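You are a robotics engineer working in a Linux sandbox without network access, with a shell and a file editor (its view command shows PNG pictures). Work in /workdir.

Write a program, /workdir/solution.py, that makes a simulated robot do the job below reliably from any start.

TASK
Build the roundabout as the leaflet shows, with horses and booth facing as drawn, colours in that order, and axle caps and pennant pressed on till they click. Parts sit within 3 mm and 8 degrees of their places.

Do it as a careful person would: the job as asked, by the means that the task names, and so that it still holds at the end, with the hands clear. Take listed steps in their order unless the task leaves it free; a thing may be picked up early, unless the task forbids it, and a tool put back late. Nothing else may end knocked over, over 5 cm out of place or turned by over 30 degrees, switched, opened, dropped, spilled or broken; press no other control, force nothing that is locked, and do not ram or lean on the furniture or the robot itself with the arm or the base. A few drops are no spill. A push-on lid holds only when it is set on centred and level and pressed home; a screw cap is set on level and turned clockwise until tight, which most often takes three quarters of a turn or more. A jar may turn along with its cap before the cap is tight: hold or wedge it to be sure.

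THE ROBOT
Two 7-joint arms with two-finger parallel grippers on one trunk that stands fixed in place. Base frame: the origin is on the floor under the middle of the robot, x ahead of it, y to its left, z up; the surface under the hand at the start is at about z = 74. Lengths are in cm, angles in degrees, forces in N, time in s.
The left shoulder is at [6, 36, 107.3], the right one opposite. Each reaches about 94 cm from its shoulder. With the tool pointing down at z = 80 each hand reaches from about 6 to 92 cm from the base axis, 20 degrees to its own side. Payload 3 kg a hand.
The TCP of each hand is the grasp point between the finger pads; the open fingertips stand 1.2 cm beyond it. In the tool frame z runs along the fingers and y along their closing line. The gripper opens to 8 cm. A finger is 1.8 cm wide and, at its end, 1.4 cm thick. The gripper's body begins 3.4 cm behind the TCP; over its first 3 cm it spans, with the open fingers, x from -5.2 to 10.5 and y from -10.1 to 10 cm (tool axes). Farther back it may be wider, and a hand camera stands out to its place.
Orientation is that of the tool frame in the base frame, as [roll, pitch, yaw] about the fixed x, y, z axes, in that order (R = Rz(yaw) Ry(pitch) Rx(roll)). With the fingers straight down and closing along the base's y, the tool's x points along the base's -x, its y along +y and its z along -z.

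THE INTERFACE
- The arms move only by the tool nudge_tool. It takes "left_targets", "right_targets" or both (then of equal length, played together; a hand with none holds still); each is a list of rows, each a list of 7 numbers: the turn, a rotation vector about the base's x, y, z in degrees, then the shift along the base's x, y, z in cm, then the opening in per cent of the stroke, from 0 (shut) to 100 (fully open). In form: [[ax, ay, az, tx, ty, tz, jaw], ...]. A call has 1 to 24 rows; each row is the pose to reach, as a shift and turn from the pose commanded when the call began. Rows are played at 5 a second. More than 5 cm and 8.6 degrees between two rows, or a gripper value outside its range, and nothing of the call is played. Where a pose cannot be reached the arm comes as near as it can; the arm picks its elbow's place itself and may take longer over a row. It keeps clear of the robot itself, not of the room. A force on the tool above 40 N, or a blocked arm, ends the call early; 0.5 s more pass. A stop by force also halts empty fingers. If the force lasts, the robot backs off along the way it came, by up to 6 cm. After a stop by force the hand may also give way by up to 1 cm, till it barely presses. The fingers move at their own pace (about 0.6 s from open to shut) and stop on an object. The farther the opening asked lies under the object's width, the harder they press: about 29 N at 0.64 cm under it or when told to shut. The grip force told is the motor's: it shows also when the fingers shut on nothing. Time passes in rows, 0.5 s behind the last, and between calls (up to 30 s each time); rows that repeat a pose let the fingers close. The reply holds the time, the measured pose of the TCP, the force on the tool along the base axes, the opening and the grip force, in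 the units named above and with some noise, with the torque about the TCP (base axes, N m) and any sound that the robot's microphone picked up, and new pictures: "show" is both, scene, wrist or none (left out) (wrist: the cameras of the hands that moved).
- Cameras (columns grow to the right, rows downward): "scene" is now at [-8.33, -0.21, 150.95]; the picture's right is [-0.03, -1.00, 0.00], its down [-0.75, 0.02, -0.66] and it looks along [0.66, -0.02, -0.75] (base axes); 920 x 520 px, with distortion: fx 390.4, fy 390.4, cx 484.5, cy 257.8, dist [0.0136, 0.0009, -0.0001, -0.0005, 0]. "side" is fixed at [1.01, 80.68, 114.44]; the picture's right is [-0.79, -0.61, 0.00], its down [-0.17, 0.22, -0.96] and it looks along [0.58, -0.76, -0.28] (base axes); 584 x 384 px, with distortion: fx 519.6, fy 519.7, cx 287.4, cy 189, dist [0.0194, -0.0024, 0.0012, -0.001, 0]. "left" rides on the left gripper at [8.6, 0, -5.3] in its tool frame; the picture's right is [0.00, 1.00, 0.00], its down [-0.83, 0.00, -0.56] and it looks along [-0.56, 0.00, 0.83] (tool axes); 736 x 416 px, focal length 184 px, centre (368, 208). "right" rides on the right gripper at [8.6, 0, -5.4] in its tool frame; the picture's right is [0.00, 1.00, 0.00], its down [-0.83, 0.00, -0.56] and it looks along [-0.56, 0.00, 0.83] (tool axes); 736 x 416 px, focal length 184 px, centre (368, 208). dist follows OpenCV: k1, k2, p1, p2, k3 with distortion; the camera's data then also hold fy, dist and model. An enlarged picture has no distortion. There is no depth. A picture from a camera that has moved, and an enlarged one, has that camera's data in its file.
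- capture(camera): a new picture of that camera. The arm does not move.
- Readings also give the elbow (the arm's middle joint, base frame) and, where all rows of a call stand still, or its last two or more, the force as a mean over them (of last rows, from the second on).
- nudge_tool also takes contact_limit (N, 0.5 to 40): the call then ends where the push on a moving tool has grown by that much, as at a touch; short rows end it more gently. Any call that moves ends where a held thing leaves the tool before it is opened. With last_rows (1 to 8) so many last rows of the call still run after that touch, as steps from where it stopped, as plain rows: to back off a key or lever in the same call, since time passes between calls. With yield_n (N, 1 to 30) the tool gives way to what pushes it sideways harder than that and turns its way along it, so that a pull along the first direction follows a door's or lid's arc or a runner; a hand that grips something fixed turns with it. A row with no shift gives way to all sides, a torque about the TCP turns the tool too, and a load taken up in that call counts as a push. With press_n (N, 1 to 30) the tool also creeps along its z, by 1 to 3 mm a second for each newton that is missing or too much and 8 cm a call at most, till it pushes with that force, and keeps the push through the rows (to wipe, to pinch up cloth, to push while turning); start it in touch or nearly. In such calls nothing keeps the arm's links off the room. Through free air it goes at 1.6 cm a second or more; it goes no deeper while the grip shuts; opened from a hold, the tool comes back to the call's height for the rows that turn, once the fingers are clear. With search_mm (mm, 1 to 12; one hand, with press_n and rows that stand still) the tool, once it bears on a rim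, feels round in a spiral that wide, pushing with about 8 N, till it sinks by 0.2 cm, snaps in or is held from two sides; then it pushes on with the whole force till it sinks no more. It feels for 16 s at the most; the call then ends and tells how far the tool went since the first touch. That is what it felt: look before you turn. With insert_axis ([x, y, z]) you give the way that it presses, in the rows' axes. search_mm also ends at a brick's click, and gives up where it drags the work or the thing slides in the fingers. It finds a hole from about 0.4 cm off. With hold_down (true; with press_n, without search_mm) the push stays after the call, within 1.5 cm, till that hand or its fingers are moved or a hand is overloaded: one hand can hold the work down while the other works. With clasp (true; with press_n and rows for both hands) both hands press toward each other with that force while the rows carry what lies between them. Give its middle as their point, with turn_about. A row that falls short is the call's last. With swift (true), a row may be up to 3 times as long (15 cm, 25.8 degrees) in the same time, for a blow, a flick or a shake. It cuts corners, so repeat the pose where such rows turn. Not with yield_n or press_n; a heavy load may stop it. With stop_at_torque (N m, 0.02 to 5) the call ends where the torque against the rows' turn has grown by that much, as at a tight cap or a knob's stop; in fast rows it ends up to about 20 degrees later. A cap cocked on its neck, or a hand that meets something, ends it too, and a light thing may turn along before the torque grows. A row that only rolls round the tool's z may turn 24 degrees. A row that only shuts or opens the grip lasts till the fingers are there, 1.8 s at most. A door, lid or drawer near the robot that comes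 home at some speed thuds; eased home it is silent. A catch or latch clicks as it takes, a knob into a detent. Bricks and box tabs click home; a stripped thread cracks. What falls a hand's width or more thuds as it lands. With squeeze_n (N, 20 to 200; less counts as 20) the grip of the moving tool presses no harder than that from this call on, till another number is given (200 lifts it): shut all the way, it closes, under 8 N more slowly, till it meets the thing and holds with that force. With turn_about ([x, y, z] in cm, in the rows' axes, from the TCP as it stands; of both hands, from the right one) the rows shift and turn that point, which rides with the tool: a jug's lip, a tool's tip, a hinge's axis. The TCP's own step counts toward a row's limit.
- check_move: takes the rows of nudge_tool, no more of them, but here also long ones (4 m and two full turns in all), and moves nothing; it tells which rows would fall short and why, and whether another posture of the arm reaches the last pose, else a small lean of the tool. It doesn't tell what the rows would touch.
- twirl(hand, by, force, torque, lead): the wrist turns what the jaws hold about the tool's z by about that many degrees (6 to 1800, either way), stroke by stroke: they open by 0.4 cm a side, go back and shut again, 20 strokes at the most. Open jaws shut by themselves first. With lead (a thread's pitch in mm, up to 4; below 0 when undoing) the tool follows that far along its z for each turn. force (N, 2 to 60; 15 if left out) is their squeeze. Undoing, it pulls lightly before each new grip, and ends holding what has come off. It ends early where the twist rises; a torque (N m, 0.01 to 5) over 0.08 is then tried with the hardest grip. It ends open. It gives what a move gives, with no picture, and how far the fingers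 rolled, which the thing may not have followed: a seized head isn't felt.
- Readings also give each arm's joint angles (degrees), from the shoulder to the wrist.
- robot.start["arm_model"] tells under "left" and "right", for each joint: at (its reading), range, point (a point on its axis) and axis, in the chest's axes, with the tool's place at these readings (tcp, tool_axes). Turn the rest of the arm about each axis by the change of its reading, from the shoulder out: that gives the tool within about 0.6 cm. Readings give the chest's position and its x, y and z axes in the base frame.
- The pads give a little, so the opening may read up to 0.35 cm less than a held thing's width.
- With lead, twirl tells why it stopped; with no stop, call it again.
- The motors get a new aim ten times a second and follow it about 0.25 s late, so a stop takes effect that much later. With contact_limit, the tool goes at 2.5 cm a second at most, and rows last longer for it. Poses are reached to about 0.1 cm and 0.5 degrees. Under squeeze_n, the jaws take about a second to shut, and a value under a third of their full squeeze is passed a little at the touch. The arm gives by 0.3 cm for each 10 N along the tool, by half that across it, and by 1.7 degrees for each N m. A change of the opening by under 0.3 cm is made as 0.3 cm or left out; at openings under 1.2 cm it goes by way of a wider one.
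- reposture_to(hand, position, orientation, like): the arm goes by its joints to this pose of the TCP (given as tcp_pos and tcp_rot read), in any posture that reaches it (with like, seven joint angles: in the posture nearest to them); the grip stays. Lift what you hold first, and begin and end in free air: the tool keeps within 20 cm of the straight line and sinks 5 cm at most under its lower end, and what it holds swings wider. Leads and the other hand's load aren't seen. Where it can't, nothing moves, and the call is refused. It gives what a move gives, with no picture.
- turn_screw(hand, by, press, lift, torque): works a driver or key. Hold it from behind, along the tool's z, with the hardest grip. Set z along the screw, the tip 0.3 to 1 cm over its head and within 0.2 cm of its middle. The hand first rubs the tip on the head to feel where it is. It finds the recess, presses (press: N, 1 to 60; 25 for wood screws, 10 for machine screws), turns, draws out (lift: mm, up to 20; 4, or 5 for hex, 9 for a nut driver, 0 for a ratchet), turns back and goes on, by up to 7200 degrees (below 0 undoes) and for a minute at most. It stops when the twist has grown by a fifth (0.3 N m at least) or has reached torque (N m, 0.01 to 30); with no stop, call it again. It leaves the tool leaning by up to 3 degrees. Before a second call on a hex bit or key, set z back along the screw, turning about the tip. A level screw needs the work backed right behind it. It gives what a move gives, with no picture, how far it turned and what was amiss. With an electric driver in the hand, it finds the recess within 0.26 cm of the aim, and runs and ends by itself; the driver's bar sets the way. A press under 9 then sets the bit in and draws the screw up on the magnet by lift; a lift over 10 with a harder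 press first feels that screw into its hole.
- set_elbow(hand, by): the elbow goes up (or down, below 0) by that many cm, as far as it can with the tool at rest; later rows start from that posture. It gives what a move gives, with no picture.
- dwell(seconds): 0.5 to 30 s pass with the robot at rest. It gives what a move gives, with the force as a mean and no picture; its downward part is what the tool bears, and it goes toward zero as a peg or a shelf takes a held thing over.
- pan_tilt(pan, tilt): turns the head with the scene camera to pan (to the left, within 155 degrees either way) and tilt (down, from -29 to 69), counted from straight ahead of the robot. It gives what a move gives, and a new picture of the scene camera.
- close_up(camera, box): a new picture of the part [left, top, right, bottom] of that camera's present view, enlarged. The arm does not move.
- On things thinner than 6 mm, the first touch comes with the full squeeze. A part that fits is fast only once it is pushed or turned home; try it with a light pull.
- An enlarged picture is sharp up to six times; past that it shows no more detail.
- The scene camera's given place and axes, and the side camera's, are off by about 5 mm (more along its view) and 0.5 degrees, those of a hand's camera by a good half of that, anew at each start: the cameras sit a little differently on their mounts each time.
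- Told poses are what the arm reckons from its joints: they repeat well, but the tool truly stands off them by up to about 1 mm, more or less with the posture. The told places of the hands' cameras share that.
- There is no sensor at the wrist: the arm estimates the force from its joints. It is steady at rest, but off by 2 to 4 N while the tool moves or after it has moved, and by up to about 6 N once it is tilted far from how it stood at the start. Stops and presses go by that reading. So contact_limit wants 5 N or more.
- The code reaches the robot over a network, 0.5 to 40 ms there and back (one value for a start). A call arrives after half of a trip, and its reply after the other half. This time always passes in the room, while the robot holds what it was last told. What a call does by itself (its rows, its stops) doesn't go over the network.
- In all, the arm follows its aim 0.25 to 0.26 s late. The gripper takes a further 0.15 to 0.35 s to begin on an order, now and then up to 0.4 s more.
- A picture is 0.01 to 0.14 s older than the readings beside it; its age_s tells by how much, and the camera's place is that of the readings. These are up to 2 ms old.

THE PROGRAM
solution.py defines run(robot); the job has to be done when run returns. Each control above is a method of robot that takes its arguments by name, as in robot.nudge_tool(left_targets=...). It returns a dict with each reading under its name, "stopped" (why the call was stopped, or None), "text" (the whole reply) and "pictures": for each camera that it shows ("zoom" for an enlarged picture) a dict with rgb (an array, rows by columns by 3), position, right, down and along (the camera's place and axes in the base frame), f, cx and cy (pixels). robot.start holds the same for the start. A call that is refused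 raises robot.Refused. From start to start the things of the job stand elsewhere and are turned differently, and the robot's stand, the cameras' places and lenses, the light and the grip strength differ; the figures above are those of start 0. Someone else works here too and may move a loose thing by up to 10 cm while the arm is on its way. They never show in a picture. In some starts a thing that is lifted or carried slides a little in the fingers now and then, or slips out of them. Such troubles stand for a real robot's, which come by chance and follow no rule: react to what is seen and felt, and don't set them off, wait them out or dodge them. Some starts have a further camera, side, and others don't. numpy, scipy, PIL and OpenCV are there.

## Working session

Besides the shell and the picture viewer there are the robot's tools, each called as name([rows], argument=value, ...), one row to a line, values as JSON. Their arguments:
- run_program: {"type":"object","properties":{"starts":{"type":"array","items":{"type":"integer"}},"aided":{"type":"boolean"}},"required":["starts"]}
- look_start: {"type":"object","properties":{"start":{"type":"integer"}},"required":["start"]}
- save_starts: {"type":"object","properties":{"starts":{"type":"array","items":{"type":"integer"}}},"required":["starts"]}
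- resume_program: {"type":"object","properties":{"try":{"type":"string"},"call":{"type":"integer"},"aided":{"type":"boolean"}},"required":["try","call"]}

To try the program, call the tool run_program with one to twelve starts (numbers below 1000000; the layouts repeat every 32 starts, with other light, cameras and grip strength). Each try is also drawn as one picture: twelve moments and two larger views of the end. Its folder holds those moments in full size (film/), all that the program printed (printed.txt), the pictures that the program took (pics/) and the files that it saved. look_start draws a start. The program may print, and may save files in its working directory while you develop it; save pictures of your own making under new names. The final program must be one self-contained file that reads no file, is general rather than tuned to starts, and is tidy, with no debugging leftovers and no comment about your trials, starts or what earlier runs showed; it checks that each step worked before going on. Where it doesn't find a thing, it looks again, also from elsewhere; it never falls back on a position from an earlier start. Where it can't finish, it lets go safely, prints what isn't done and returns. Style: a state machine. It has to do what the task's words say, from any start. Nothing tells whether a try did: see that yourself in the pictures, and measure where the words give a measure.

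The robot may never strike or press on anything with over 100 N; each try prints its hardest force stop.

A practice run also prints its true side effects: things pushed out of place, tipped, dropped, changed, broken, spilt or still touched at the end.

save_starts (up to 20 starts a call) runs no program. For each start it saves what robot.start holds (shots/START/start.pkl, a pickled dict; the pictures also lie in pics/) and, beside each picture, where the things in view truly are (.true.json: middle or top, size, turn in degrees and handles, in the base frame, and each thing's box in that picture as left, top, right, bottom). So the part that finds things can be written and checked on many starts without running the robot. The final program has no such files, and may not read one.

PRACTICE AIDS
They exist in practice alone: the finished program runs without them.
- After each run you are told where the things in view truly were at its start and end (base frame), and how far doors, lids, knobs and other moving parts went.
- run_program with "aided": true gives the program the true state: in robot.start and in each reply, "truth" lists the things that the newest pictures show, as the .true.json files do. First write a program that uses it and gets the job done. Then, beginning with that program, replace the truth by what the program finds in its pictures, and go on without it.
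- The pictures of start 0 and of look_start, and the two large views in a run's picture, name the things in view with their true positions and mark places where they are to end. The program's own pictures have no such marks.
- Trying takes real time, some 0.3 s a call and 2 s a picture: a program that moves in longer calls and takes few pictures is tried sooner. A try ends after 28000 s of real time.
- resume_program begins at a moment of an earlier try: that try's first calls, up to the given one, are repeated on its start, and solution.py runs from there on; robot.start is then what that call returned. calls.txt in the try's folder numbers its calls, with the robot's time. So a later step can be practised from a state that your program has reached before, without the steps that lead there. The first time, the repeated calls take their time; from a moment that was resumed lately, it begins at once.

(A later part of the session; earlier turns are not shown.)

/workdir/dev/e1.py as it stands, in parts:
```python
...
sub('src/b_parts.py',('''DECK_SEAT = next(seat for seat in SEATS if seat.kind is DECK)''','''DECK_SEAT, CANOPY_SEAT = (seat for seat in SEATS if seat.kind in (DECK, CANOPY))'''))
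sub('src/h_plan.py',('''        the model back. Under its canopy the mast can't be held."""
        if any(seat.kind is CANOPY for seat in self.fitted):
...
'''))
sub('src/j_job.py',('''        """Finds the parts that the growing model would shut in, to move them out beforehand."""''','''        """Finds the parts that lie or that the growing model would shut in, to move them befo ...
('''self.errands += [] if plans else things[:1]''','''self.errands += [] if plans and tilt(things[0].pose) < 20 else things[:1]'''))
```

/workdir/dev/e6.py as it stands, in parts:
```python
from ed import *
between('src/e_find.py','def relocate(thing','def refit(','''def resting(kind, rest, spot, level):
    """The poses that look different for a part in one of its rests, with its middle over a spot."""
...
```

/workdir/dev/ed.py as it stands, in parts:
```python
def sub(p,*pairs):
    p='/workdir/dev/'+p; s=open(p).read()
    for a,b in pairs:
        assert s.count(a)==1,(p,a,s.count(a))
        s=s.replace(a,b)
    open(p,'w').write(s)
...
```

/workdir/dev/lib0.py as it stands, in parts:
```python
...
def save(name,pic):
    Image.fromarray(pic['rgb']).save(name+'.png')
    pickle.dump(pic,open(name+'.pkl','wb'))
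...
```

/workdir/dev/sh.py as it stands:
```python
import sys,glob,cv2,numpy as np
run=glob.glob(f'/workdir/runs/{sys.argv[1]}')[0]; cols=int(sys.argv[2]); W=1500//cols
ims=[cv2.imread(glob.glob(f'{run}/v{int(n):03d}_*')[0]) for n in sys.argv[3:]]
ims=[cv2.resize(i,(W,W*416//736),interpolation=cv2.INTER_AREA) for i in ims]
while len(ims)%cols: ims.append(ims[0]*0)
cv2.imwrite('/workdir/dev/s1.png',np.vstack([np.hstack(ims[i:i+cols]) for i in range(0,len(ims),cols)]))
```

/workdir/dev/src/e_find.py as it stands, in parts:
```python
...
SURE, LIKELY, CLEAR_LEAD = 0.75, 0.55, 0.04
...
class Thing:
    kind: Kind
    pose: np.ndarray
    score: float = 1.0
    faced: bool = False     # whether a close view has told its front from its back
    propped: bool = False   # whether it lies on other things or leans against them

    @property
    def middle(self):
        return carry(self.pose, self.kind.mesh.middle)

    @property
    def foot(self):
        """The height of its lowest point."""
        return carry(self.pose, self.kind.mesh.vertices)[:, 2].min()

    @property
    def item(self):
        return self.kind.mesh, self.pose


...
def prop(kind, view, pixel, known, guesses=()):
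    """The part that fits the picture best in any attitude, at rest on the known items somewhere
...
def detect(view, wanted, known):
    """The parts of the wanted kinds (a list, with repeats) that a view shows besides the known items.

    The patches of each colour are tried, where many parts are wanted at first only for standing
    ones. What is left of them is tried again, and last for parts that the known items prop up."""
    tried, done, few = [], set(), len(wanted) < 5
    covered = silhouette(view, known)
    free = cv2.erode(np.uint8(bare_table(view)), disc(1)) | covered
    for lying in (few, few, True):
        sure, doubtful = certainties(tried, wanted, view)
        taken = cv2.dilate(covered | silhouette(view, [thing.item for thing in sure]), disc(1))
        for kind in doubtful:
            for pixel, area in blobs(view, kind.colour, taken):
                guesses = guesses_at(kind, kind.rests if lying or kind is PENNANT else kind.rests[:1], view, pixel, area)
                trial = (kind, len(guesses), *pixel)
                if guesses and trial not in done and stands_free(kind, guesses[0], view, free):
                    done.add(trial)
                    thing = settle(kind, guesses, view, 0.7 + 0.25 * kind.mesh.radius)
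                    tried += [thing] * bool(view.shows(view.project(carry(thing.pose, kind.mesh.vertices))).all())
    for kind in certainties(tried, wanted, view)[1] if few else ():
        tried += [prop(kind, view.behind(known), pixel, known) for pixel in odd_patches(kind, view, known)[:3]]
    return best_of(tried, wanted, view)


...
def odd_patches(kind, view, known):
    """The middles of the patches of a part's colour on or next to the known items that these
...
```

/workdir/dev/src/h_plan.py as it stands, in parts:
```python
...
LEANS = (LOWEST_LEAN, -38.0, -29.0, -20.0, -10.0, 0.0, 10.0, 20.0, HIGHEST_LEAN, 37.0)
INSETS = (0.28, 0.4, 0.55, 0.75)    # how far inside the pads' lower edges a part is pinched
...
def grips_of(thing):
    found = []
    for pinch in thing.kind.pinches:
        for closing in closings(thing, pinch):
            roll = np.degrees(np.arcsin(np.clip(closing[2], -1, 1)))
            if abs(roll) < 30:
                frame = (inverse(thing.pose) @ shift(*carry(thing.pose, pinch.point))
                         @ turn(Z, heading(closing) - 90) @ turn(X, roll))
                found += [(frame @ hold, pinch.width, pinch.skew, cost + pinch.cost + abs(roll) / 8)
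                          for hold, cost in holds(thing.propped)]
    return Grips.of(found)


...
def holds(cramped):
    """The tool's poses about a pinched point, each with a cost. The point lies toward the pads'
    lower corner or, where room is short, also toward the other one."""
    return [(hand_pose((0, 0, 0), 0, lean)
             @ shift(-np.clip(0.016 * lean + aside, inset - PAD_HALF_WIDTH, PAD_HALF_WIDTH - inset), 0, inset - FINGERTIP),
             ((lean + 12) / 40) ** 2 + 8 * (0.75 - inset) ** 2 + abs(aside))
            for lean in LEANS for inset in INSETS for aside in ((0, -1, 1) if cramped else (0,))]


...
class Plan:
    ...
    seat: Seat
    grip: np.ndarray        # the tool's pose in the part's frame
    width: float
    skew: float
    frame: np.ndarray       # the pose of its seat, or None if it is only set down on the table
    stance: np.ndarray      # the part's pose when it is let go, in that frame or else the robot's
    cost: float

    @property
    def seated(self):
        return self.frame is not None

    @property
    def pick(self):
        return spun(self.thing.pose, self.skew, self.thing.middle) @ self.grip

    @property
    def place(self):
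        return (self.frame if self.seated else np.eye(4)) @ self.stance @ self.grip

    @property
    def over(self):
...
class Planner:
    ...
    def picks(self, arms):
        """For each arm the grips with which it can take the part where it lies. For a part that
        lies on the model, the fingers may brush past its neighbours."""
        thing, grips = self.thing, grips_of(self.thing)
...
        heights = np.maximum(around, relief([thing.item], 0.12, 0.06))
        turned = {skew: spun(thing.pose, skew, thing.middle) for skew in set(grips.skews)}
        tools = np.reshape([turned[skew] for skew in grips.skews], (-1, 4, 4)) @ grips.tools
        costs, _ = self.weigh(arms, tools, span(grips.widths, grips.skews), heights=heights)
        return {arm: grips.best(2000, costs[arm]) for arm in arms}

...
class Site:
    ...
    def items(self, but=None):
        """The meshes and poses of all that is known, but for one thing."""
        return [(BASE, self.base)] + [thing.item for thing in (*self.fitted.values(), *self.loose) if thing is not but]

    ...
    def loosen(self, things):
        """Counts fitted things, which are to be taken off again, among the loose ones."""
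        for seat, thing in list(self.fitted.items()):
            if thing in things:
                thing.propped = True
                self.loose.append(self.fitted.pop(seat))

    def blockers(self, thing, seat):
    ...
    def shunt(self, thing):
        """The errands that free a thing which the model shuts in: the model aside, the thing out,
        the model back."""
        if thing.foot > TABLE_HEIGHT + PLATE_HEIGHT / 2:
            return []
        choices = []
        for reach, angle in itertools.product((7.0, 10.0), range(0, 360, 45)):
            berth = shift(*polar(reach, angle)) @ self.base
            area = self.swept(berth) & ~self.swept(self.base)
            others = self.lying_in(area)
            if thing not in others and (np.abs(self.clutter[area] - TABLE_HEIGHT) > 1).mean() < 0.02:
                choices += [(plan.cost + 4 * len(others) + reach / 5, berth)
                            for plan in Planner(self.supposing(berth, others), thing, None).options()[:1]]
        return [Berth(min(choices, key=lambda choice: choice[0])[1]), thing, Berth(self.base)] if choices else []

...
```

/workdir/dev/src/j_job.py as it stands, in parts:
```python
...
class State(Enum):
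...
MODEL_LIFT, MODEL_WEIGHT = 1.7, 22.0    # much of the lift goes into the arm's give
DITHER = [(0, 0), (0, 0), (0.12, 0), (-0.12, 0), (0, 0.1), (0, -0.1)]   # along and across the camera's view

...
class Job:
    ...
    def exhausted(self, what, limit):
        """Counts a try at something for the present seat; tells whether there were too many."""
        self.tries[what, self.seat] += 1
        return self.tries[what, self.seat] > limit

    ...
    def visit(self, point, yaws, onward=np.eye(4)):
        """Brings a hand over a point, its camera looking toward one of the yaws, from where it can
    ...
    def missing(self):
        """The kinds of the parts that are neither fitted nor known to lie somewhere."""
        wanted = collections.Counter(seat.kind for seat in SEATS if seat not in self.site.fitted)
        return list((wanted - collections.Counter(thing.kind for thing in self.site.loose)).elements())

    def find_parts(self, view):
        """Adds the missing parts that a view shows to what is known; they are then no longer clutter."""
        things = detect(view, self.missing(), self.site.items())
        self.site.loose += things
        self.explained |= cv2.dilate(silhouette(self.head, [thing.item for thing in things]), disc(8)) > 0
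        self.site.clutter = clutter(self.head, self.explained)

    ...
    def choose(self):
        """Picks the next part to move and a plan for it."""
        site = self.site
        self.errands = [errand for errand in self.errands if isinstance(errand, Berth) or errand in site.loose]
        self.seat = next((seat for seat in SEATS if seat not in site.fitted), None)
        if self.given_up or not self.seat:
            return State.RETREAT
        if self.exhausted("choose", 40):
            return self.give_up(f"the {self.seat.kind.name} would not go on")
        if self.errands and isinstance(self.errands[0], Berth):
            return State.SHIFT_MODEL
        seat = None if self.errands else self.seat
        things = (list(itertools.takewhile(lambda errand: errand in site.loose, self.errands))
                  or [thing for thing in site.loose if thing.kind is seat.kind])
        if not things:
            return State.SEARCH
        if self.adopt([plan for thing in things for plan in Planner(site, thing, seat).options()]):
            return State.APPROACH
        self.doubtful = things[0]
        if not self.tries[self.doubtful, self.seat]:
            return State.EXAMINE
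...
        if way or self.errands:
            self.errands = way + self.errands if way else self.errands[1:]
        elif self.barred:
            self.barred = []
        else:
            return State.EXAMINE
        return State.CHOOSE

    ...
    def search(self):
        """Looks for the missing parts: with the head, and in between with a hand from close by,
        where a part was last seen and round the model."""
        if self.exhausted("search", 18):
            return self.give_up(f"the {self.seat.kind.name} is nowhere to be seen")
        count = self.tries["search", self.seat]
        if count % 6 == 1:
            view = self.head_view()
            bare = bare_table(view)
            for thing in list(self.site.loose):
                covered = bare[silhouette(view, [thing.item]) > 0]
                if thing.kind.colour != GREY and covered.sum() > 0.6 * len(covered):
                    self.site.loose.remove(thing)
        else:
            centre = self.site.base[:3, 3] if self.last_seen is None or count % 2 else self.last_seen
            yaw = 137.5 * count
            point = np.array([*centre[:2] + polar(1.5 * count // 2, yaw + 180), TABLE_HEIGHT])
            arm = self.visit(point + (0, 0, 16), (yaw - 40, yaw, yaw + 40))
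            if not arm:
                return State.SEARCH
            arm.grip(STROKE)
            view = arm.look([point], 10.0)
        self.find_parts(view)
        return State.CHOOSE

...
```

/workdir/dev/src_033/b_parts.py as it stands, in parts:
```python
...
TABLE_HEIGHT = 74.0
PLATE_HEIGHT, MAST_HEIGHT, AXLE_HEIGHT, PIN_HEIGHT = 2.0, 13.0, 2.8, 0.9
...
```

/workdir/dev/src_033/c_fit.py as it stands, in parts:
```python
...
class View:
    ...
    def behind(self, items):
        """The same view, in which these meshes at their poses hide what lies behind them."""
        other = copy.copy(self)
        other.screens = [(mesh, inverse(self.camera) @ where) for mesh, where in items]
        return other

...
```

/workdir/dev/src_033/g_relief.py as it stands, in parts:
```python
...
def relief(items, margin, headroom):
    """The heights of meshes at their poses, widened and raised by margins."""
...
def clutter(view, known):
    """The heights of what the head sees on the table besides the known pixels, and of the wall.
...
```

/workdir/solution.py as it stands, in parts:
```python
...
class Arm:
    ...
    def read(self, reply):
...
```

```bash
cd /workdir/dev; f(){ awk '/DROP/{buf=""} {buf=buf"\n"$0} END{print buf}' ../runs/$1/log.txt | sed 's/  */ /g' | cut -c1-165 | grep -v "^$" | grep -v "^ # prop" ; }; echo == 65; f 036_start65 | grep -v "refit\|GRASP\|TRUTH" | head -75; echo == 71; f 036_start71 | head -20
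```

```text
== 65
 DROP red drum [66.73 7.07 92. ]
[569] recover->SEARCH (0.0s)
 #114 detect 1/1 [('red drum', 0.62, [66.5, 6.3], 81, 'propped')]
[578] search->CHOOSE (7.3s)
[578] choose->EXAMINE (0.3s)
 #115 prop red drum 0.74 middle [66.61 6.3 80.53] tilt 84 (4s)
[583] examine->CHOOSE (5.5s)
[583] choose->EXAMINE (0.6s)
 #116 prop red drum 0.69 middle [66.77 6.21 80.59] tilt 83 (4s)
[588] examine->CHOOSE (6.1s)
[588] choose->CHOOSE (2.2s)
[588] choose->APPROACH red horse left table c7.2 w1.05 pick [69.33 7.78 82.3 ] y-90 l-29 place [48. 13.79 76.89] y-90 l-29 (1.9s)
 #117 prop red horse 0.72 middle [69.41 7.89 80.96] tilt 5 (8s)
[597] grasp->CARRY open 0.95 F [-1.1 1.7 -2.4] off (0.0s)
[598] carry->CARRY (2.0s)
[607] lower->RELEASE open 0.95 F [-2.3 -1.3 1.2] off [ 0.03 -0.02 0.02] (0.0s)
 #121 relocate red horse 0.79 moved [-0.01 0.06 -0. 0. 0. 0. ] at [48.01 14.05 74. ] yaw 30.2 tilt 0.0 
[611] choose->APPROACH yellow horse left table c10.8 w1.05 SKEW18 pick [66.84 3.84 82.58] y-132 l-38 place [42. 22.75 77.15] y-90 l-38 (1.1s)
 #122 prop yellow horse 0.82 middle [67.06 3.95 81.15] tilt 1 (11s)
[620] grasp->CARRY open 0.92 F [-1.2 -1.1 -0.2] off (0.0s)
[621] carry->CARRY (2.4s)
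[628] carry->CARRY (3.0s)
[636] lower->RELEASE open 0.92 F [-1.1 0.2 -0.6] off [0. 0. 0.01] (0.0s)
 #128 relocate yellow horse 0.87 moved [ 0.12 0.38 -0. 0. 0. 0.74] at [42.12 23.41 74. ] yaw 91.0 tilt 0.0 
[640] choose->APPROACH red drum left table c10.0 w2.4 pick [67.24 6.17 81.08] y175 l31 place [48.72 3.67 75.84] y-130 l-46 (0.4s)
 #129 prop red drum 0.47 middle [66.36 5.63 80.8 ] tilt 88 (4s)
[646] approach->SEARCH (4.5s)
 #130 detect 1/1 [('red drum', 0.57, [63.6, 9.4], 95, 'propped')]
[656] search->CHOOSE (9.7s)
[656] choose->APPROACH red horse left seat c0.4 w1.05 pick [47.77 13.91 76.83] y-150 l-38 place [69.33 7.71 82.28] y-90 l-38 (0.4s)
 #131 relocate red horse 0.77 moved [-0.01 0.01 -0. 0. 0. -0.17] at [48. 14.06 74. ] yaw 30.0 tilt 0.0 
[664] grasp->CARRY open 0.95 F [-0.9 -1.5 -2.1] off (0.0s)
 #134 seat [-0.03 -0.03 0.02 -0.09 -0.07 0.93] 0.71
 call 674: stopped in row 9 (left hand): the force on the tool changed by as much {} [([69.34, 7.71, 82.76], [-0.3, -0.3, 1.6])]
[675] lower->CARRY open 0.95 F [-1.1 1.2 -0.5] off [0.05 0.02 1.14] (0.0s)
 #137 seat [-0. 0.02 -0. 0.22 -0.13 -0.1 ] 0.73
[681] lower->CARRY open 0.95 F [-0.8 0.6 -1.1] off [0.02 0.03 1.08] (0.0s)
 #140 seat [ 0.01 -0.02 0. -0. -0.04 -0.11] 0.73
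[688] lower->CARRY open 0.95 F [-1.6 1.5 -0.4] off [-0.09 -0. 1.04] (0.0s)
 #143 seat [-0.04 0.01 -0.02 0.18 -0. -0.44] 0.72
 #145 seat [-0.01 0.01 0.01 0.01 0.02 -0.06] 0.73
[698] lower->CARRY open 0.95 F [-1.6 0. -2.2] off [0.02 0.04 1.05] (0.0s)
 #148 seat [ 0.02 0.02 -0.01 0.04 -0.02 -0.53] 0.72
 #150 seat [-0. -0.01 0. 0.04 0.01 -0.41] 0.71
 #152 seat [-0. -0.01 0.01 -0.02 0.05 0.07] 0.71
[711] lower->CARRY open 0.95 F [-1.8 -1.3 -1.8] off [0.01 0.08 1.04] (0.0s)
 #155 seat [ 0. 0.03 -0. 0.07 0.01 -0.34] 0.71
 #157 seat [ 0.01 -0.01 0. -0.05 -0.08 -0.08] 0.71
[721] lower->CARRY open 0.95 F [-1.5 0.5 -0.8] off [20.21 2.94 6.44] (0.2s)
[730] lower->RELEASE open 0.95 F [-1.3 -0.2 0.9] off [-0.01 0.01 0.02] (0.0s)
 #160 relocate red horse 0.82 moved [-0. 0.02 -0. 0. 0. -0.12] at [49. 5.03 74. ] yaw 90.0 tilt 0.0 
[734] choose->APPROACH red horse left seat c0.7 w1.05 pick [49. 4.7 76.8] y-90 l-46 place [69.25 7.54 82.26] y-91 l-46 (0.4s)
 #161 relocate red horse 0.83 moved [ 0.03 0.02 -0. 0. 0. 0.06] at [49.03 5.06 74. ] yaw 90.1 tilt 0.0 
[743] grasp->CARRY open 0.97 F [-1.2 0.3 -2. ] off (0.0s)
 #164 seat [-0.01 -0. 0. 0.07 -0.05 -0.37] 0.68
 call 753: stopped in row 9 (left hand): the force on the tool changed by as much {} [([69.22, 7.41, 82.75], [-1.6, -0.3, 2.0])]
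[754] lower->CARRY open 0.97 F [-0.6 0. -0.5] off [-0. -0.03 1.15] (0.0s)
 #167 seat [-0.01 -0. -0. 0.02 -0.01 -0.47] 0.69
[760] lower->CARRY open 0.97 F [-0.2 0.4 -1.5] off [-0.02 0.06 1.06] (0.0s)
 #170 seat [-0.01 0.01 0.01 0.03 0.09 -0. ] 0.67
 #172 seat [ 0.01 -0. 0.01 0. 0. 0.17] 0.67
[770] lower->CARRY open 0.97 F [-0.7 1.1 0. ] off [ 0.03 -0.02 1.05] (0.0s)
 #175 seat [ 0.02 -0.03 0. -0.02 -0.01 -0.39] 0.67
 #177 seat [-0.01 0.03 0. 0.08 0.02 -0.15] 0.69
[780] lower->CARRY open 0.97 F [ 0.3 0.3 -1.2] off [-0.08 -0.02 1.01] (0.0s)
 #180 seat [-0.02 -0.02 -0.01 0.01 -0.01 -0.47] 0.68
 #182 seat [ 0.02 -0.01 -0.01 -0.03 -0.05 -0.13] 0.68
[790] lower->CARRY open 0.97 F [-0.3 0.5 -1. ] off [-0.03 0.09 1.02] (0.0s)
 #185 seat [-0.02 0.05 -0.01 0.14 -0.01 -0.13] 0.69
 #187 seat [ 0.02 -0.01 0.03 -0.07 0.05 0.07] 0.67
 #189 seat [ 0.03 -0.02 0.06 -0.28 0.12 0.18] 0.61
[803] lower->CARRY open 0.97 F [ 0.4 -0.7 -0.6] off [20.26 2.76 6.51] (0.2s)
[812] lower->RELEASE open 0.97 F [-0.4 -0.8 1.4] off [-0.04 0. -0.04] (0.0s)
 #192 relocate red horse 0.84 moved [-0.04 -0.03 -0. 0. 0. -0.18] at [48.95 4.94 74. ] yaw 90.0 tilt 0.0 
[816] choose->APPROACH red horse left seat c0.4 w1.05 pick [48.95 4.67 76.83] y-90 l-38 place [69.27 7.47 82.34] y-93 l-38 (0.4s)
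== 71
 DROP red horse [65.76 6.47 88.77]
[349] recover->SEARCH (0.0s)
 TRUTH call 350: red horse at [68.9 5.4 80. ] unknown
 #63 detect 1/1 [('red horse', 0.7, [69.0, 5.5], 94, 'propped')]
[358] search->CHOOSE (24.1s)
[358] choose->EXAMINE (0.3s)
 #64 prop red horse 0.73 middle [68.87 5.43 80.02] tilt 95 (11s)
[362] examine->CHOOSE (12.2s)
[362] choose->APPROACH red horse left table c26.2 w2.92 pick [68.76 6.06 81.14] y-118 l-38 place [40.89 10.62 75.84] y-118 l-38 (2.1s)
 #65 prop red horse 0.71 middle [68.96 5.46 79.98] tilt 95 (11s)
[369] approach->CHOOSE (11.9s)
[369] choose->EXAMINE (0.5s)
 #66 prop red horse 0.73 middle [68.93 5.42 79.93] tilt 95 (11s)
[375] examine->CHOOSE (12.3s)
[375] choose->EXAMINE (0.6s)
 #67 prop red horse 0.71 middle [68.99 5.49 80.01] tilt 95 (13s)
[381] examine->CHOOSE (14.3s)
[381] choose->EXAMINE (0.6s)
 #68 prop red horse 0.76 middle [68.93 5.51 80.05] tilt 94 (12s)
[385] examine->CHOOSE (13.5s)
```

```bash
cd /workdir/dev && f(){ awk '/DROP/{buf=""} {buf=buf"\n"$0} END{print buf}' ../runs/$1/log.txt | sed 's/  */ /g' | cut -c1-135 | grep -v "^$" | grep -v "search->\|choose->SEARCH" ; }; for s in 44 77 37; do echo == $s; f 036_start$s | head -22; done; python brief.py 036_start44 | grep -v "# prop" | sed -n 1,70p | cut -c1-140
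```

```text
== 44
 DROP canopy [65.24 7.85 92. ]
[949] recover->SEARCH (0.0s)
 TRUTH call 950: striped canopy at [68.2 5. 84.3] unknown
 # prop canopy 0.61 middle [66.23 4.96 86.02] tilt 48 (4s)
 # prop canopy 0.42 middle [58.76 10.05 84.93] tilt 85 (4s)
 #188 detect 1/1 [('canopy', 0.61, [66.2, 5.0], 48, 'propped')]
[958] choose->APPROACH canopy left seat c1.4 w1.8 pick [65.71 4.25 87.63] y-126 l-38 place [64.65 8.64 88.66] y-89 l10 (0.3s)
 #189 prop canopy 0.38 middle [66.29 2.67 86.35] tilt 93 (5s)
[963] approach->SEARCH (5.5s)
 call 966: stopped in row 9 (left hand): the force on the tool changed by as much {} [([66.47, 5.79, 90.68], [0.1, -0.3, -0.3])]
 # prop canopy 0.53 middle [67.69 5.58 85.08] tilt 47 (4s)
 #190 detect 0/1 []
 #191 detect 0/1 []
 # prop canopy 0.37 middle [70.53 5.5 86.47] tilt 91 (6s)
 #192 detect 0/1 []
 #193 detect 0/1 []
 call 990: stopped in row 9 (left hand): the force on the tool changed by as much {} [([67.57, 0.92, 90.9], [0.7, 0.7, 1.2])]
 # prop canopy 0.40 middle [67.25 3.43 87.1 ] tilt 95 (4s)
 # prop canopy 0.36 middle [67.11 2.6 86.28] tilt 91 (5s)
 #194 detect 0/1 []
 # prop canopy 0.60 middle [66.25 5. 86.01] tilt 49 (4s)
 # prop canopy 0.42 middle [58.83 10.09 84.85] tilt 85 (4s)
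== 77
 DROP canopy [61.09 4.8 92.04]
 TRUTH call 670: teal horse at [65.3 10.1 80. ] unknown
[671] recover->SEARCH (0.0s)
 TRUTH call 672: striped canopy at [51.8 -3. 75.3] unknown
 # prop canopy 0.53 middle [50.37 -2.94 78.96] tilt 97 (3s)
 # prop canopy 0.41 middle [57.95 7.85 87.05] tilt 91 (5s)
 #131 detect 1/1 [('canopy', 0.55, [53.1, -2.9], 0)]
[680] choose->APPROACH canopy left seat c0.4 w1.8 pick [53.14 -2.95 77. ] y-70 l0 place [64.67 8.07 88.6 ] y-165 l0 (0.8s)
 #132 relocate canopy 0.48 moved [-0.97 -0.54 -0. 0. 0. 0.73] at [52.16 -3.49 74. ] yaw 5.9 tilt 0.0 
[685] approach->SEARCH (0.8s)
 #133 detect 0/1 []
 # prop canopy 0.38 middle [62.35 7.33 86.85] tilt 88 (6s)
 #134 detect 0/1 []
 #135 detect 1/1 [('canopy', 0.56, [51.3, -2.8], 0)]
[700] choose->APPROACH canopy left seat c1.0 w1.8 pick [51.3 -2.77 77.17] y-87 l-10 place [64.68 8.08 88.77] y-135 l-10 (0.7s)
 #136 relocate canopy 0.53 moved [ 0.58 -0.76 -0. 0. 0. 0.53] at [51.88 -3.55 74. ] yaw 4.0 tilt 0.0 
[706] approach->SEARCH (0.8s)
 # prop canopy 0.33 middle [63.04 11.14 85.13] tilt 90 (6s)
 # prop canopy 0.30 middle [61.2 9.15 86.67] tilt 90 (6s)
 #137 detect 0/1 []
 #138 detect 0/1 []
 # prop canopy 0.53 middle [50.29 -2.94 79.02] tilt 97 (2s)
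== 37
 DROP purple drum [74.28 7.63 91.42]
 call 569: {'heard': 'thud, thud'} [([74.32, 7.42, 93.31], [-2.1, 3.6, 1.9])]
[570] recover->SEARCH (0.0s)
 TRUTH call 571: purple striped drum at [91.3 40.7 75.1] unknown
 #113 detect 1/1 [('purple drum', 0.77, [91.3, 40.5], 0)]
[577] choose->EXAMINE (0.3s)
 #114 relocate purple drum 0.88 moved [0.03 0.26 0. 0. 0. 2.39] at [91.29 40.74 74. ] yaw 5.5 tilt 0.0 
[581] examine->CHOOSE (1.8s)
[581] choose->EXAMINE (6.1s)
 #115 relocate purple drum 0.77 moved [ 0.04 0.01 -0. 0. 0. -0.01] at [91.33 40.75 74. ] yaw 5.5 tilt 0.0 
[586] examine->CHOOSE (1.8s)
[586] choose->EXAMINE (5.6s)
 #116 relocate purple drum 0.86 moved [-0.01 -0. -0. 0. 0. -0.04] at [91.32 40.75 74. ] yaw 5.5 tilt 0.0 
[591] examine->CHOOSE (1.7s)
[591] choose->EXAMINE (5.7s)
 #117 relocate purple drum 0.87 moved [-0.03 -0.04 -0. 0. 0. 0.01] at [91.29 40.7 74. ] yaw 5.5 tilt 0.0 
[595] examine->CHOOSE (1.8s)
[595] choose->EXAMINE (5.8s)
[595] examine->RETREAT (0.0s)
[597] retreat->DONE (0.1s)
elbow-wall 13.71 cpu 143.540088118
== 036_start44
   #1 detect 18/18 [('red horse', 0.56, [76.2, -31.1], 0)]
  [37] rehearse->CHOOSE ['pennant'] (14.0s)
  [37] choose->APPROACH pennant right table c12.7 w1.4 pick [48.73 -3.01 75.6 ] y-172 l-46 place [40.32 -3.84 75.6 ] y111 l31 (0.4s)
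   TRUTH call 38: red horse at [78.6 9.1 75.9] unknown
   #4 refit pennant 0.79 moved [-0.1 0.32 -0.05 5.15 1.6 0.57] at [40.01 -2.83 76.02] yaw -179.1 tilt 8.0
  [53] carry->CARRY (0.9s)
   #8 relocate pennant 0.82 moved [ -0. -0.38 -0. 0. 0. -12.51] at [39.98 -3.48 74. ] yaw 167.8 tilt 0.0
[63] >> pay booth right seat c0.0 w2.8 pick [ 61.19 -26.35 76.31] y118 l-10 place [69.05 -0.22 78.31] y0 l-10 (0.4s)
  [72] approach->CHOOSE (1.6s)
[203] >> axle cap left seat c1.8 w1.3 pick [49.59 1.02 75.53] y-75 l-10 place [64.67 2.51 79.45] y-105 l-10 (1.3s)
   TRUTH call 206: axle cap at [46.5 -8.4 74.5] unknown
   #37 relocate axle cap 0.12 moved [ 1.22 -0.96 -0. 0. 0. 0.23] at [50.81 0.06 74. ] yaw 0.2 tilt 0.0
  [208] approach->SEARCH (0.4s)
   #38 detect 1/1 [('axle cap', 0.9, [46.5, -8.4], 0)]
[292] >> red horse right seat c1.8 w1.05 pick [ 75.96 -31.07 76.83] y-16 l37 place [69.28 7.83 82.23] y90 l37 (0.8s)
   #54 relocate red horse 0.41 moved [-1.67 0.13 -0. 0. 0. -2.04] at [ 74.55 -31.01 74. ] yaw -18.0 tilt 0.0
  [299] approach->SEARCH (1.0s)
   #55 detect 1/1 [('red horse', 0.69, [78.9, 9.1], 5, 'propped')]
  [332] choose->APPROACH red horse left table c9.8 w1.05 pick [79.42 8.96 77.22] y175 l-10 place [47.55 17.74 77.45] y30 l-10 (1.8s)
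   #62 prop red horse 0.77 middle [78.63 9.11 75.95] tilt 0 (5s)
[356] >> red horse left seat c0.4 w1.05 pick [48.13 17.98 76.83] y-30 l-38 place [60.11 7.99 82.27] y-90 l-38 (0.5s)
   DROP red horse [59.62 10.7 87.38]
  [377] recover->SEARCH (0.0s)
   TRUTH call 378: red horse at [59.7 10.6 81.3] unknown
   #70 detect 1/1 [('red horse', 0.73, [59.7, 10.7], 1, 'propped')]
[386] >> red horse left seat c0.5 w1.05 pick [59.69 10.99 82.24] y90 l-38 place [60.07 8.37 82.31] y90 l-38 (0.8s)
   #71 prop red horse 0.68 middle [59.66 10.67 81.28] tilt 1 (9s)
[409] >> yellow horse left seat c0.4 w1.05 pick [49.41 6.91 76.83] y-176 l-38 place [67.09 4.05 82.28] y30 l-38 (0.8s)
   DROP yellow horse [66.54 4.49 87.94]
  [434] recover->SEARCH (0.0s)
   TRUTH call 435: yellow horse at [65.7 6.1 81.1] unknown
   #81 detect 1/1 [('yellow horse', 0.78, [65.7, 6.2], 57, 'propped')]
  [443] choose->EXAMINE (1.2s)
  [447] examine->CHOOSE (1.9s)
  [447] choose->CHOOSE (4.6s)
  [447] choose->EXAMINE (0.2s)
   #83 prop yellow horse 0.77 middle [65.64 6.13 81.04] tilt 56 (9s)
  [451] examine->CHOOSE (11.2s)
  [451] choose->CHOOSE (3.6s)
  [451] choose->APPROACH red horse left table c7.2 w1.05 pick [69.31 7.8 82.31] y-90 l-29 place [48.79 -0. 76.89] y180 l-29 (1.4s)
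   #84 prop red horse 0.71 middle [69.37 8.02 81.14] tilt 3 (9s)
   #85 refit red horse 0.83 moved [-0.03 0.05 0.24 0.11 0.49 0.32] at [69.47 8.07 88.9 ] yaw 90.3 tilt 2.8
  [463] carry->CARRY (2.2s)
  [475] choose->APPROACH yellow horse left table c11.5 w3.35 pick [65.46 6.46 81.84] y-61 l-38 place [48.68 17.19 76.51] y-31 l-38 (1.1s)
   #89 prop yellow horse 0.76 middle [65.74 6.12 81.01] tilt 57 (11s)
   #92 relocate yellow horse 0.85 moved [ -0.32 0.14 0.17 -18.23 -31.34 0.59] at [50.14 16.33 74.81] yaw 59.4 tilt 93.4 UNFACED
[573] >> teal horse right seat c1.1 w1.05 pick [ 41.79 -18.51 76.8 ] y160 l-46 place [66.86 12.15 82.2 ] y151 l-46 (1.7s)
   DROP teal horse [61.94 9.39 92.05]
   call 596: {'heard': 'thud'} [([61.84, 9.47, 94.87], [4.2, 2.6, 2.6])]
  [597] recover->SEARCH (0.0s)
   TRUTH call 598: teal horse at [63.9 11. 81. ] unknown
   #115 detect 1/1 [('teal horse', 0.6, [63.7, 11.1], 90, 'propped')]
  [606] choose->EXAMINE (1.2s)
  [611] examine->CHOOSE (2.1s)
  [611] choose->CHOOSE (8.9s)
  [611] choose->EXAMINE (0.4s)
   #117 prop teal horse 0.74 middle [63.89 11. 80.92] tilt 89 (13s)
  [618] examine->CHOOSE (14.8s)
  [618] choose->CHOOSE (3.7s)
  [618] choose->APPROACH yellow horse right table c14.3 w3.35 pick [62.15 12.55 82.71] y119 l-10 place [ 47.48 -13.7 77.35] y150 l-10 (1.6s)
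   #118 prop yellow horse 0.75 middle [62.42 11.99 81.28] tilt 6 (11s)
   #120 refit yellow horse 0.85 moved [ 0.26 0.02 -0. 0.23 -5.48 0.1 ] at [ 48.24 -14. 75.5 ] yaw 90.2 tilt 5.4
  [636] carry->CARRY (1.0s)
  [646] choose->APPROACH teal horse left table c11.5 w1.05 pick [64.88 11.87 81.28] y41 l-46 place [49.16 0.28 77.41] y-120 l39 (1.4s)
   #125 prop teal horse 0.79 middle [63.84 10.95 80.9 ] tilt 91 (8s)
[723] >> teal horse right seat c7.0 w1.05 SKEW32 pick [76.16 -2.42 77.32] y-97 l-38 place [62.25 4.2 82.75] y150 l-38 (0.3s)
   #142 refit teal horse 0.71 moved [ -0.14 -1.35 -0.45 -21.08 2.07 0.82] at [75.98 -3.55 76.5 ] yaw 84.4 tilt 21.3
  [735] carry->CARRY (1.9s)
   TRUTH call 749: teal horse at [49.4 -0.4 75.9] unknown
```

```bash
cd /workdir/dev && python sh.py 036_start44 2 189 190 191 192 && cp s1.png s2.png && python sh.py 036_start77 2 132 136 && python -c "
from PIL import Image
a,b=Image.open('s2.png'),Image.open('s1.png'); c=Image.new('RGB',(a.width,a.height+b.height)); c.paste(a,(0,0)); c.paste(b,(0,a.height)); c.resize((c.width*3//4,c.height*3//4)).save('s3.png')"
```

```text
(no output)
```

View /workdir/dev/s3.png

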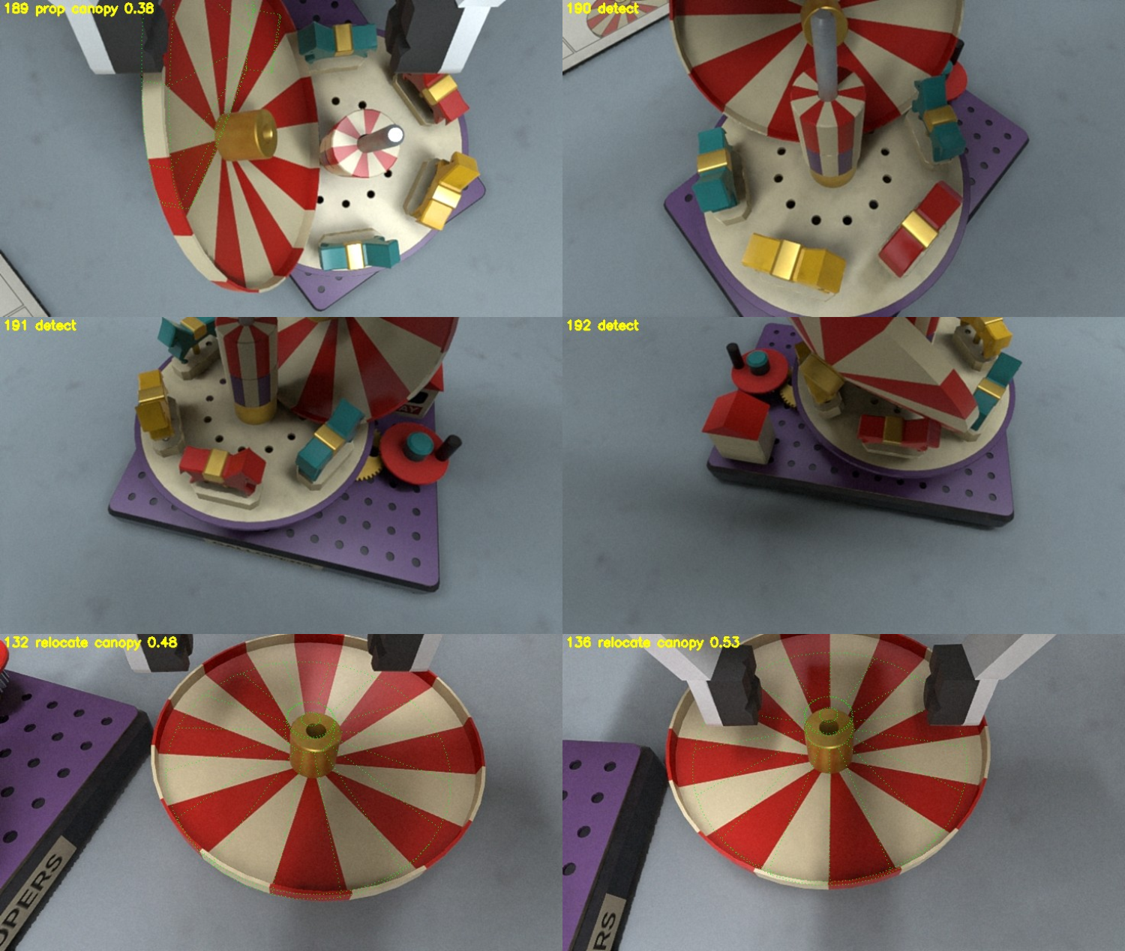

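```bash
cd /workdir/dev && python - <<'E'
from ed import *
sub('src/e_find.py',
('''    propped: bool = False   # whether it lies on other things or leans against them
''','''    propped: bool = False   # whether it has fallen on other things, and may be in any attitude
'''),
('''    @property
    def item(self):''','''    @property
    def aloft(self):
        return self.foot > TABLE_HEIGHT + PLATE_HEIGHT / 2

    @property
    def item(self):'''),
('''        tried += [prop(kind, view.behind(known), pixel, known) for pixel in odd_patches(kind, view, known)[:3]]
''','''        props = [prop(kind, view.behind(known), pixel, known) for pixel in odd_patches(kind, view, known)[:3]]
        tried += [thing for thing in props if thing.score > LIKELY + CLEAR_LEAD]
'''))
sub('src/h_plan.py',
('for hold, cost in holds(thing.propped)]','for hold, cost in holds(thing.propped or thing.aloft)]'),
('''            for lean in LEANS for inset in INSETS for aside in ((0, -1, 1) if cramped else (0,))]''',
 '''            for lean in LEANS for inset in INSETS + (0.1,) * cramped for aside in (0, -1, 1)[:1 + 2 * cramped]]'''),
('''The point lies toward the pads'
    lower corner or, where room is short, also toward the other one."""''','''The point lies toward the pads'
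    lower corner; where room is short it may lie at either corner, and nearer to the edge."""'''),
('''        around = np.maximum(self.ground, relief(self.site.items(thing), 0, 0)) if thing.propped else self.tight
        heights = np.maximum(around, relief([thing.item], 0.12, 0.06))
''','''        around = self.tight
        if thing.propped or thing.aloft:
            around = np.maximum(self.ground, relief(self.site.items(thing), 0, 0))
        heights = np.maximum(around, relief([thing.item], 0.12, 0.06))
'''),
('''        for seat, thing in list(self.fitted.items()):
            if thing in things:
                thing.propped = True
                self.loose.append(self.fitted.pop(seat))
''','''        self.loose += [self.fitted.pop(seat) for seat, thing in list(self.fitted.items()) if thing in things]
'''),
('''        if thing.foot > TABLE_HEIGHT + PLATE_HEIGHT / 2:
            return []
''','''        if thing.aloft:
            return []
'''))
sub('src/j_job.py',
('''        self.site.loose += things
''','''        self.site.loose += things
        self.errands = [thing for thing in things if thing.propped] + self.errands
'''),
('''"""Adds the missing parts that a view shows to what is known; they are then no longer clutter."""''',
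 '''"""Adds the missing parts that a view shows to what is known; they are then no longer clutter.
        What has fallen on the model is the first to be moved."""'''),
('''        if not things:
            return State.SEARCH
''','''        if not things or (self.missing() and self.tries["search", self.seat] % SEARCH_ROUND):
            return State.SEARCH
'''),
('''        if self.exhausted("search", 18):''','''        if self.exhausted("search", 3 * SEARCH_ROUND):'''),
('''        if count % 6 == 1:''','''        if count % SEARCH_ROUND == 1:'''),
('''            arm = self.visit(point + (0, 0, 16), (yaw - 40, yaw, yaw + 40))''',
 '''            height = 14 + 2 * max((kind.mesh.radius for kind in self.missing()), default=0)
            arm = self.visit(point + (0, 0, height), (yaw - 40, yaw, yaw + 40))'''),
('''DITHER = ''','''SEARCH_ROUND = 6        # looks for missing parts, the first of them with the head
DITHER = '''))
E
sed -n '/    def choose/,/    def shift_model/p' src/j_job.py
```

```text
    def choose(self):
        """Picks the next part to move and a plan for it."""
        site = self.site
        self.errands = [errand for errand in self.errands if isinstance(errand, Berth) or errand in site.loose]
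        self.seat = next((seat for seat in SEATS if seat not in site.fitted), None)
        if self.given_up or not self.seat:
            return State.RETREAT
        if self.exhausted("choose", 40):
            return self.give_up(f"the {self.seat.kind.name} would not go on")
        if self.errands and isinstance(self.errands[0], Berth):
            return State.SHIFT_MODEL
        seat = None if self.errands else self.seat
        things = (list(itertools.takewhile(lambda errand: errand in site.loose, self.errands))
                  or [thing for thing in site.loose if thing.kind is seat.kind])
        if not things or (self.missing() and self.tries["search", self.seat] % SEARCH_ROUND):
            return State.SEARCH
        if self.adopt([plan for thing in things for plan in Planner(site, thing, seat).options()]):
            return State.APPROACH
        self.doubtful = things[0]
        if not self.tries[self.doubtful, self.seat]:
            return State.EXAMINE
        way = [] if self.exhausted("clear the way", 6) else site.clearing(things[0], seat)
        if way or self.errands:
            self.errands = way + self.errands if way else self.errands[1:]
        elif self.barred:
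            self.barred = []
        else:
            return State.EXAMINE
        return State.CHOOSE

    def examine(self):
        """Takes a close look, each time from another side, at a part for which there is no plan."""
        thing = self.doubtful
        if self.exhausted(thing, 4):
            return self.give_up(f"no hand can take the {thing.kind.name}")
        arm = self.visit(thing.middle, np.array([0, 120, 240]) + 40 * self.tries[thing, self.seat])
        return State.CHOOSE if arm and self.sight(arm, thing) else State.SEARCH

    def search(self):
        """Looks for the missing parts: with the head, and in between with a hand from close by,
        where a part was last seen and round the model."""
        if self.exhausted("search", 3 * SEARCH_ROUND):
            return self.give_up(f"the {self.seat.kind.name} is nowhere to be seen")
        count = self.tries["search", self.seat]
        if count % SEARCH_ROUND == 1:
            view = self.head_view()
            bare = bare_table(view)
            for thing in list(self.site.loose):
                covered = bare[silhouette(view, [thing.item]) > 0]
                if thing.kind.colour != GREY and covered.sum() > 0.6 * len(covered):
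                    self.site.loose.remove(thing)
        else:
            centre = self.site.base[:3, 3] if self.last_seen is None or count % 2 else self.last_seen
            yaw = 137.5 * count
            point = np.array([*centre[:2] + polar(1.5 * count // 2, yaw + 180), TABLE_HEIGHT])
            height = 14 + 2 * max((kind.mesh.radius for kind in self.missing()), default=0)
            arm = self.visit(point + (0, 0, height), (yaw - 40, yaw, yaw + 40))
            if not arm:
                return State.SEARCH
            arm.grip(STROKE)
            view = arm.look([point], 10.0)
        self.find_parts(view)
        return State.CHOOSE

    def shift_model(self):
```

```bash
cd /workdir/dev; ls; wc -l src/*; cat build.sh; ./build.sh x_dev.py; python -c "import ast;ast.parse(open('/workdir/solution.py').read())"; diff -r src_033 src | wc -l
```

```text
base_fit.pkl
brief.py
build.sh
cal0.pkl
cal9.pkl
dbg.py
det0.pkl
det1.pkl
det10.pkl
det13.pkl
det16.pkl
det18.pkl
det2.pkl
det20.pkl
det21.pkl
det23.pkl
det26.pkl
det28.pkl
det37.pkl
det4.pkl
det44.pkl
det5.pkl
det6.pkl
det65.pkl
det7.pkl
det71.pkl
det77.pkl
det9.pkl
dims.py
e1.py
e2.py
e3.py
e4.py
e5.py
e6.py
ed.py
env.py
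h9.pkl
horse.pkl
kin0.py
lib0.py
m0.png
m1.png
m2.png
m3.png
mont.py
o1.txt
o2.txt
off.py
off2.py
ov.py
pan0.png
pan1.png
pan2.png
s1.png
s2.png
s3.png
sh.py
sheet.py
sim
sol_keep.py
src
src_030
src_033
src_bak1
t1.py
t10.py
t11.py
t12.py
t13.py
t14.py
t15.py
t16.py
t17.py
t18.py
t19.py
t2.py
t20.py
t21.py
t22.py
t23.py
t24.py
t25.py
t26.py
t27.py
t28.py
t29.py
t3.py
t30.py
t31.py
t32.py
t33.py
t34.py
t35.py
t36.py
t37.py
t38.py
t39.py
t4.py
t40.py
t41.py
t42.py
t43.py
t44.py
t45.py
t46.py
t47.py
t48.py
t49.py
t5.py
t50.py
t51.py
t52.py
t53.py
t54.py
t55.py
t56.py
t57.py
t58.py
t6.py
t7.py
t8.py
t9.py
v1.py
x_check.py
x_collect.py
x_dev.py
x_drop.py
x_exp.py
x_follow.py
x_probe.py
   225 src/a_geometry.py
   224 src/b_parts.py
   267 src/c_fit.py
    25 src/d_scene.py
   332 src/e_find.py
   183 src/f_arm.py
    95 src/g_relief.py
   384 src/h_plan.py
   613 src/j_job.py
  2348 total
#!/bin/bash
# usage: build.sh [extra files...]
cd /workdir/dev; cat src/[a-x]_*.py "$@" > ../solution.py
264
```

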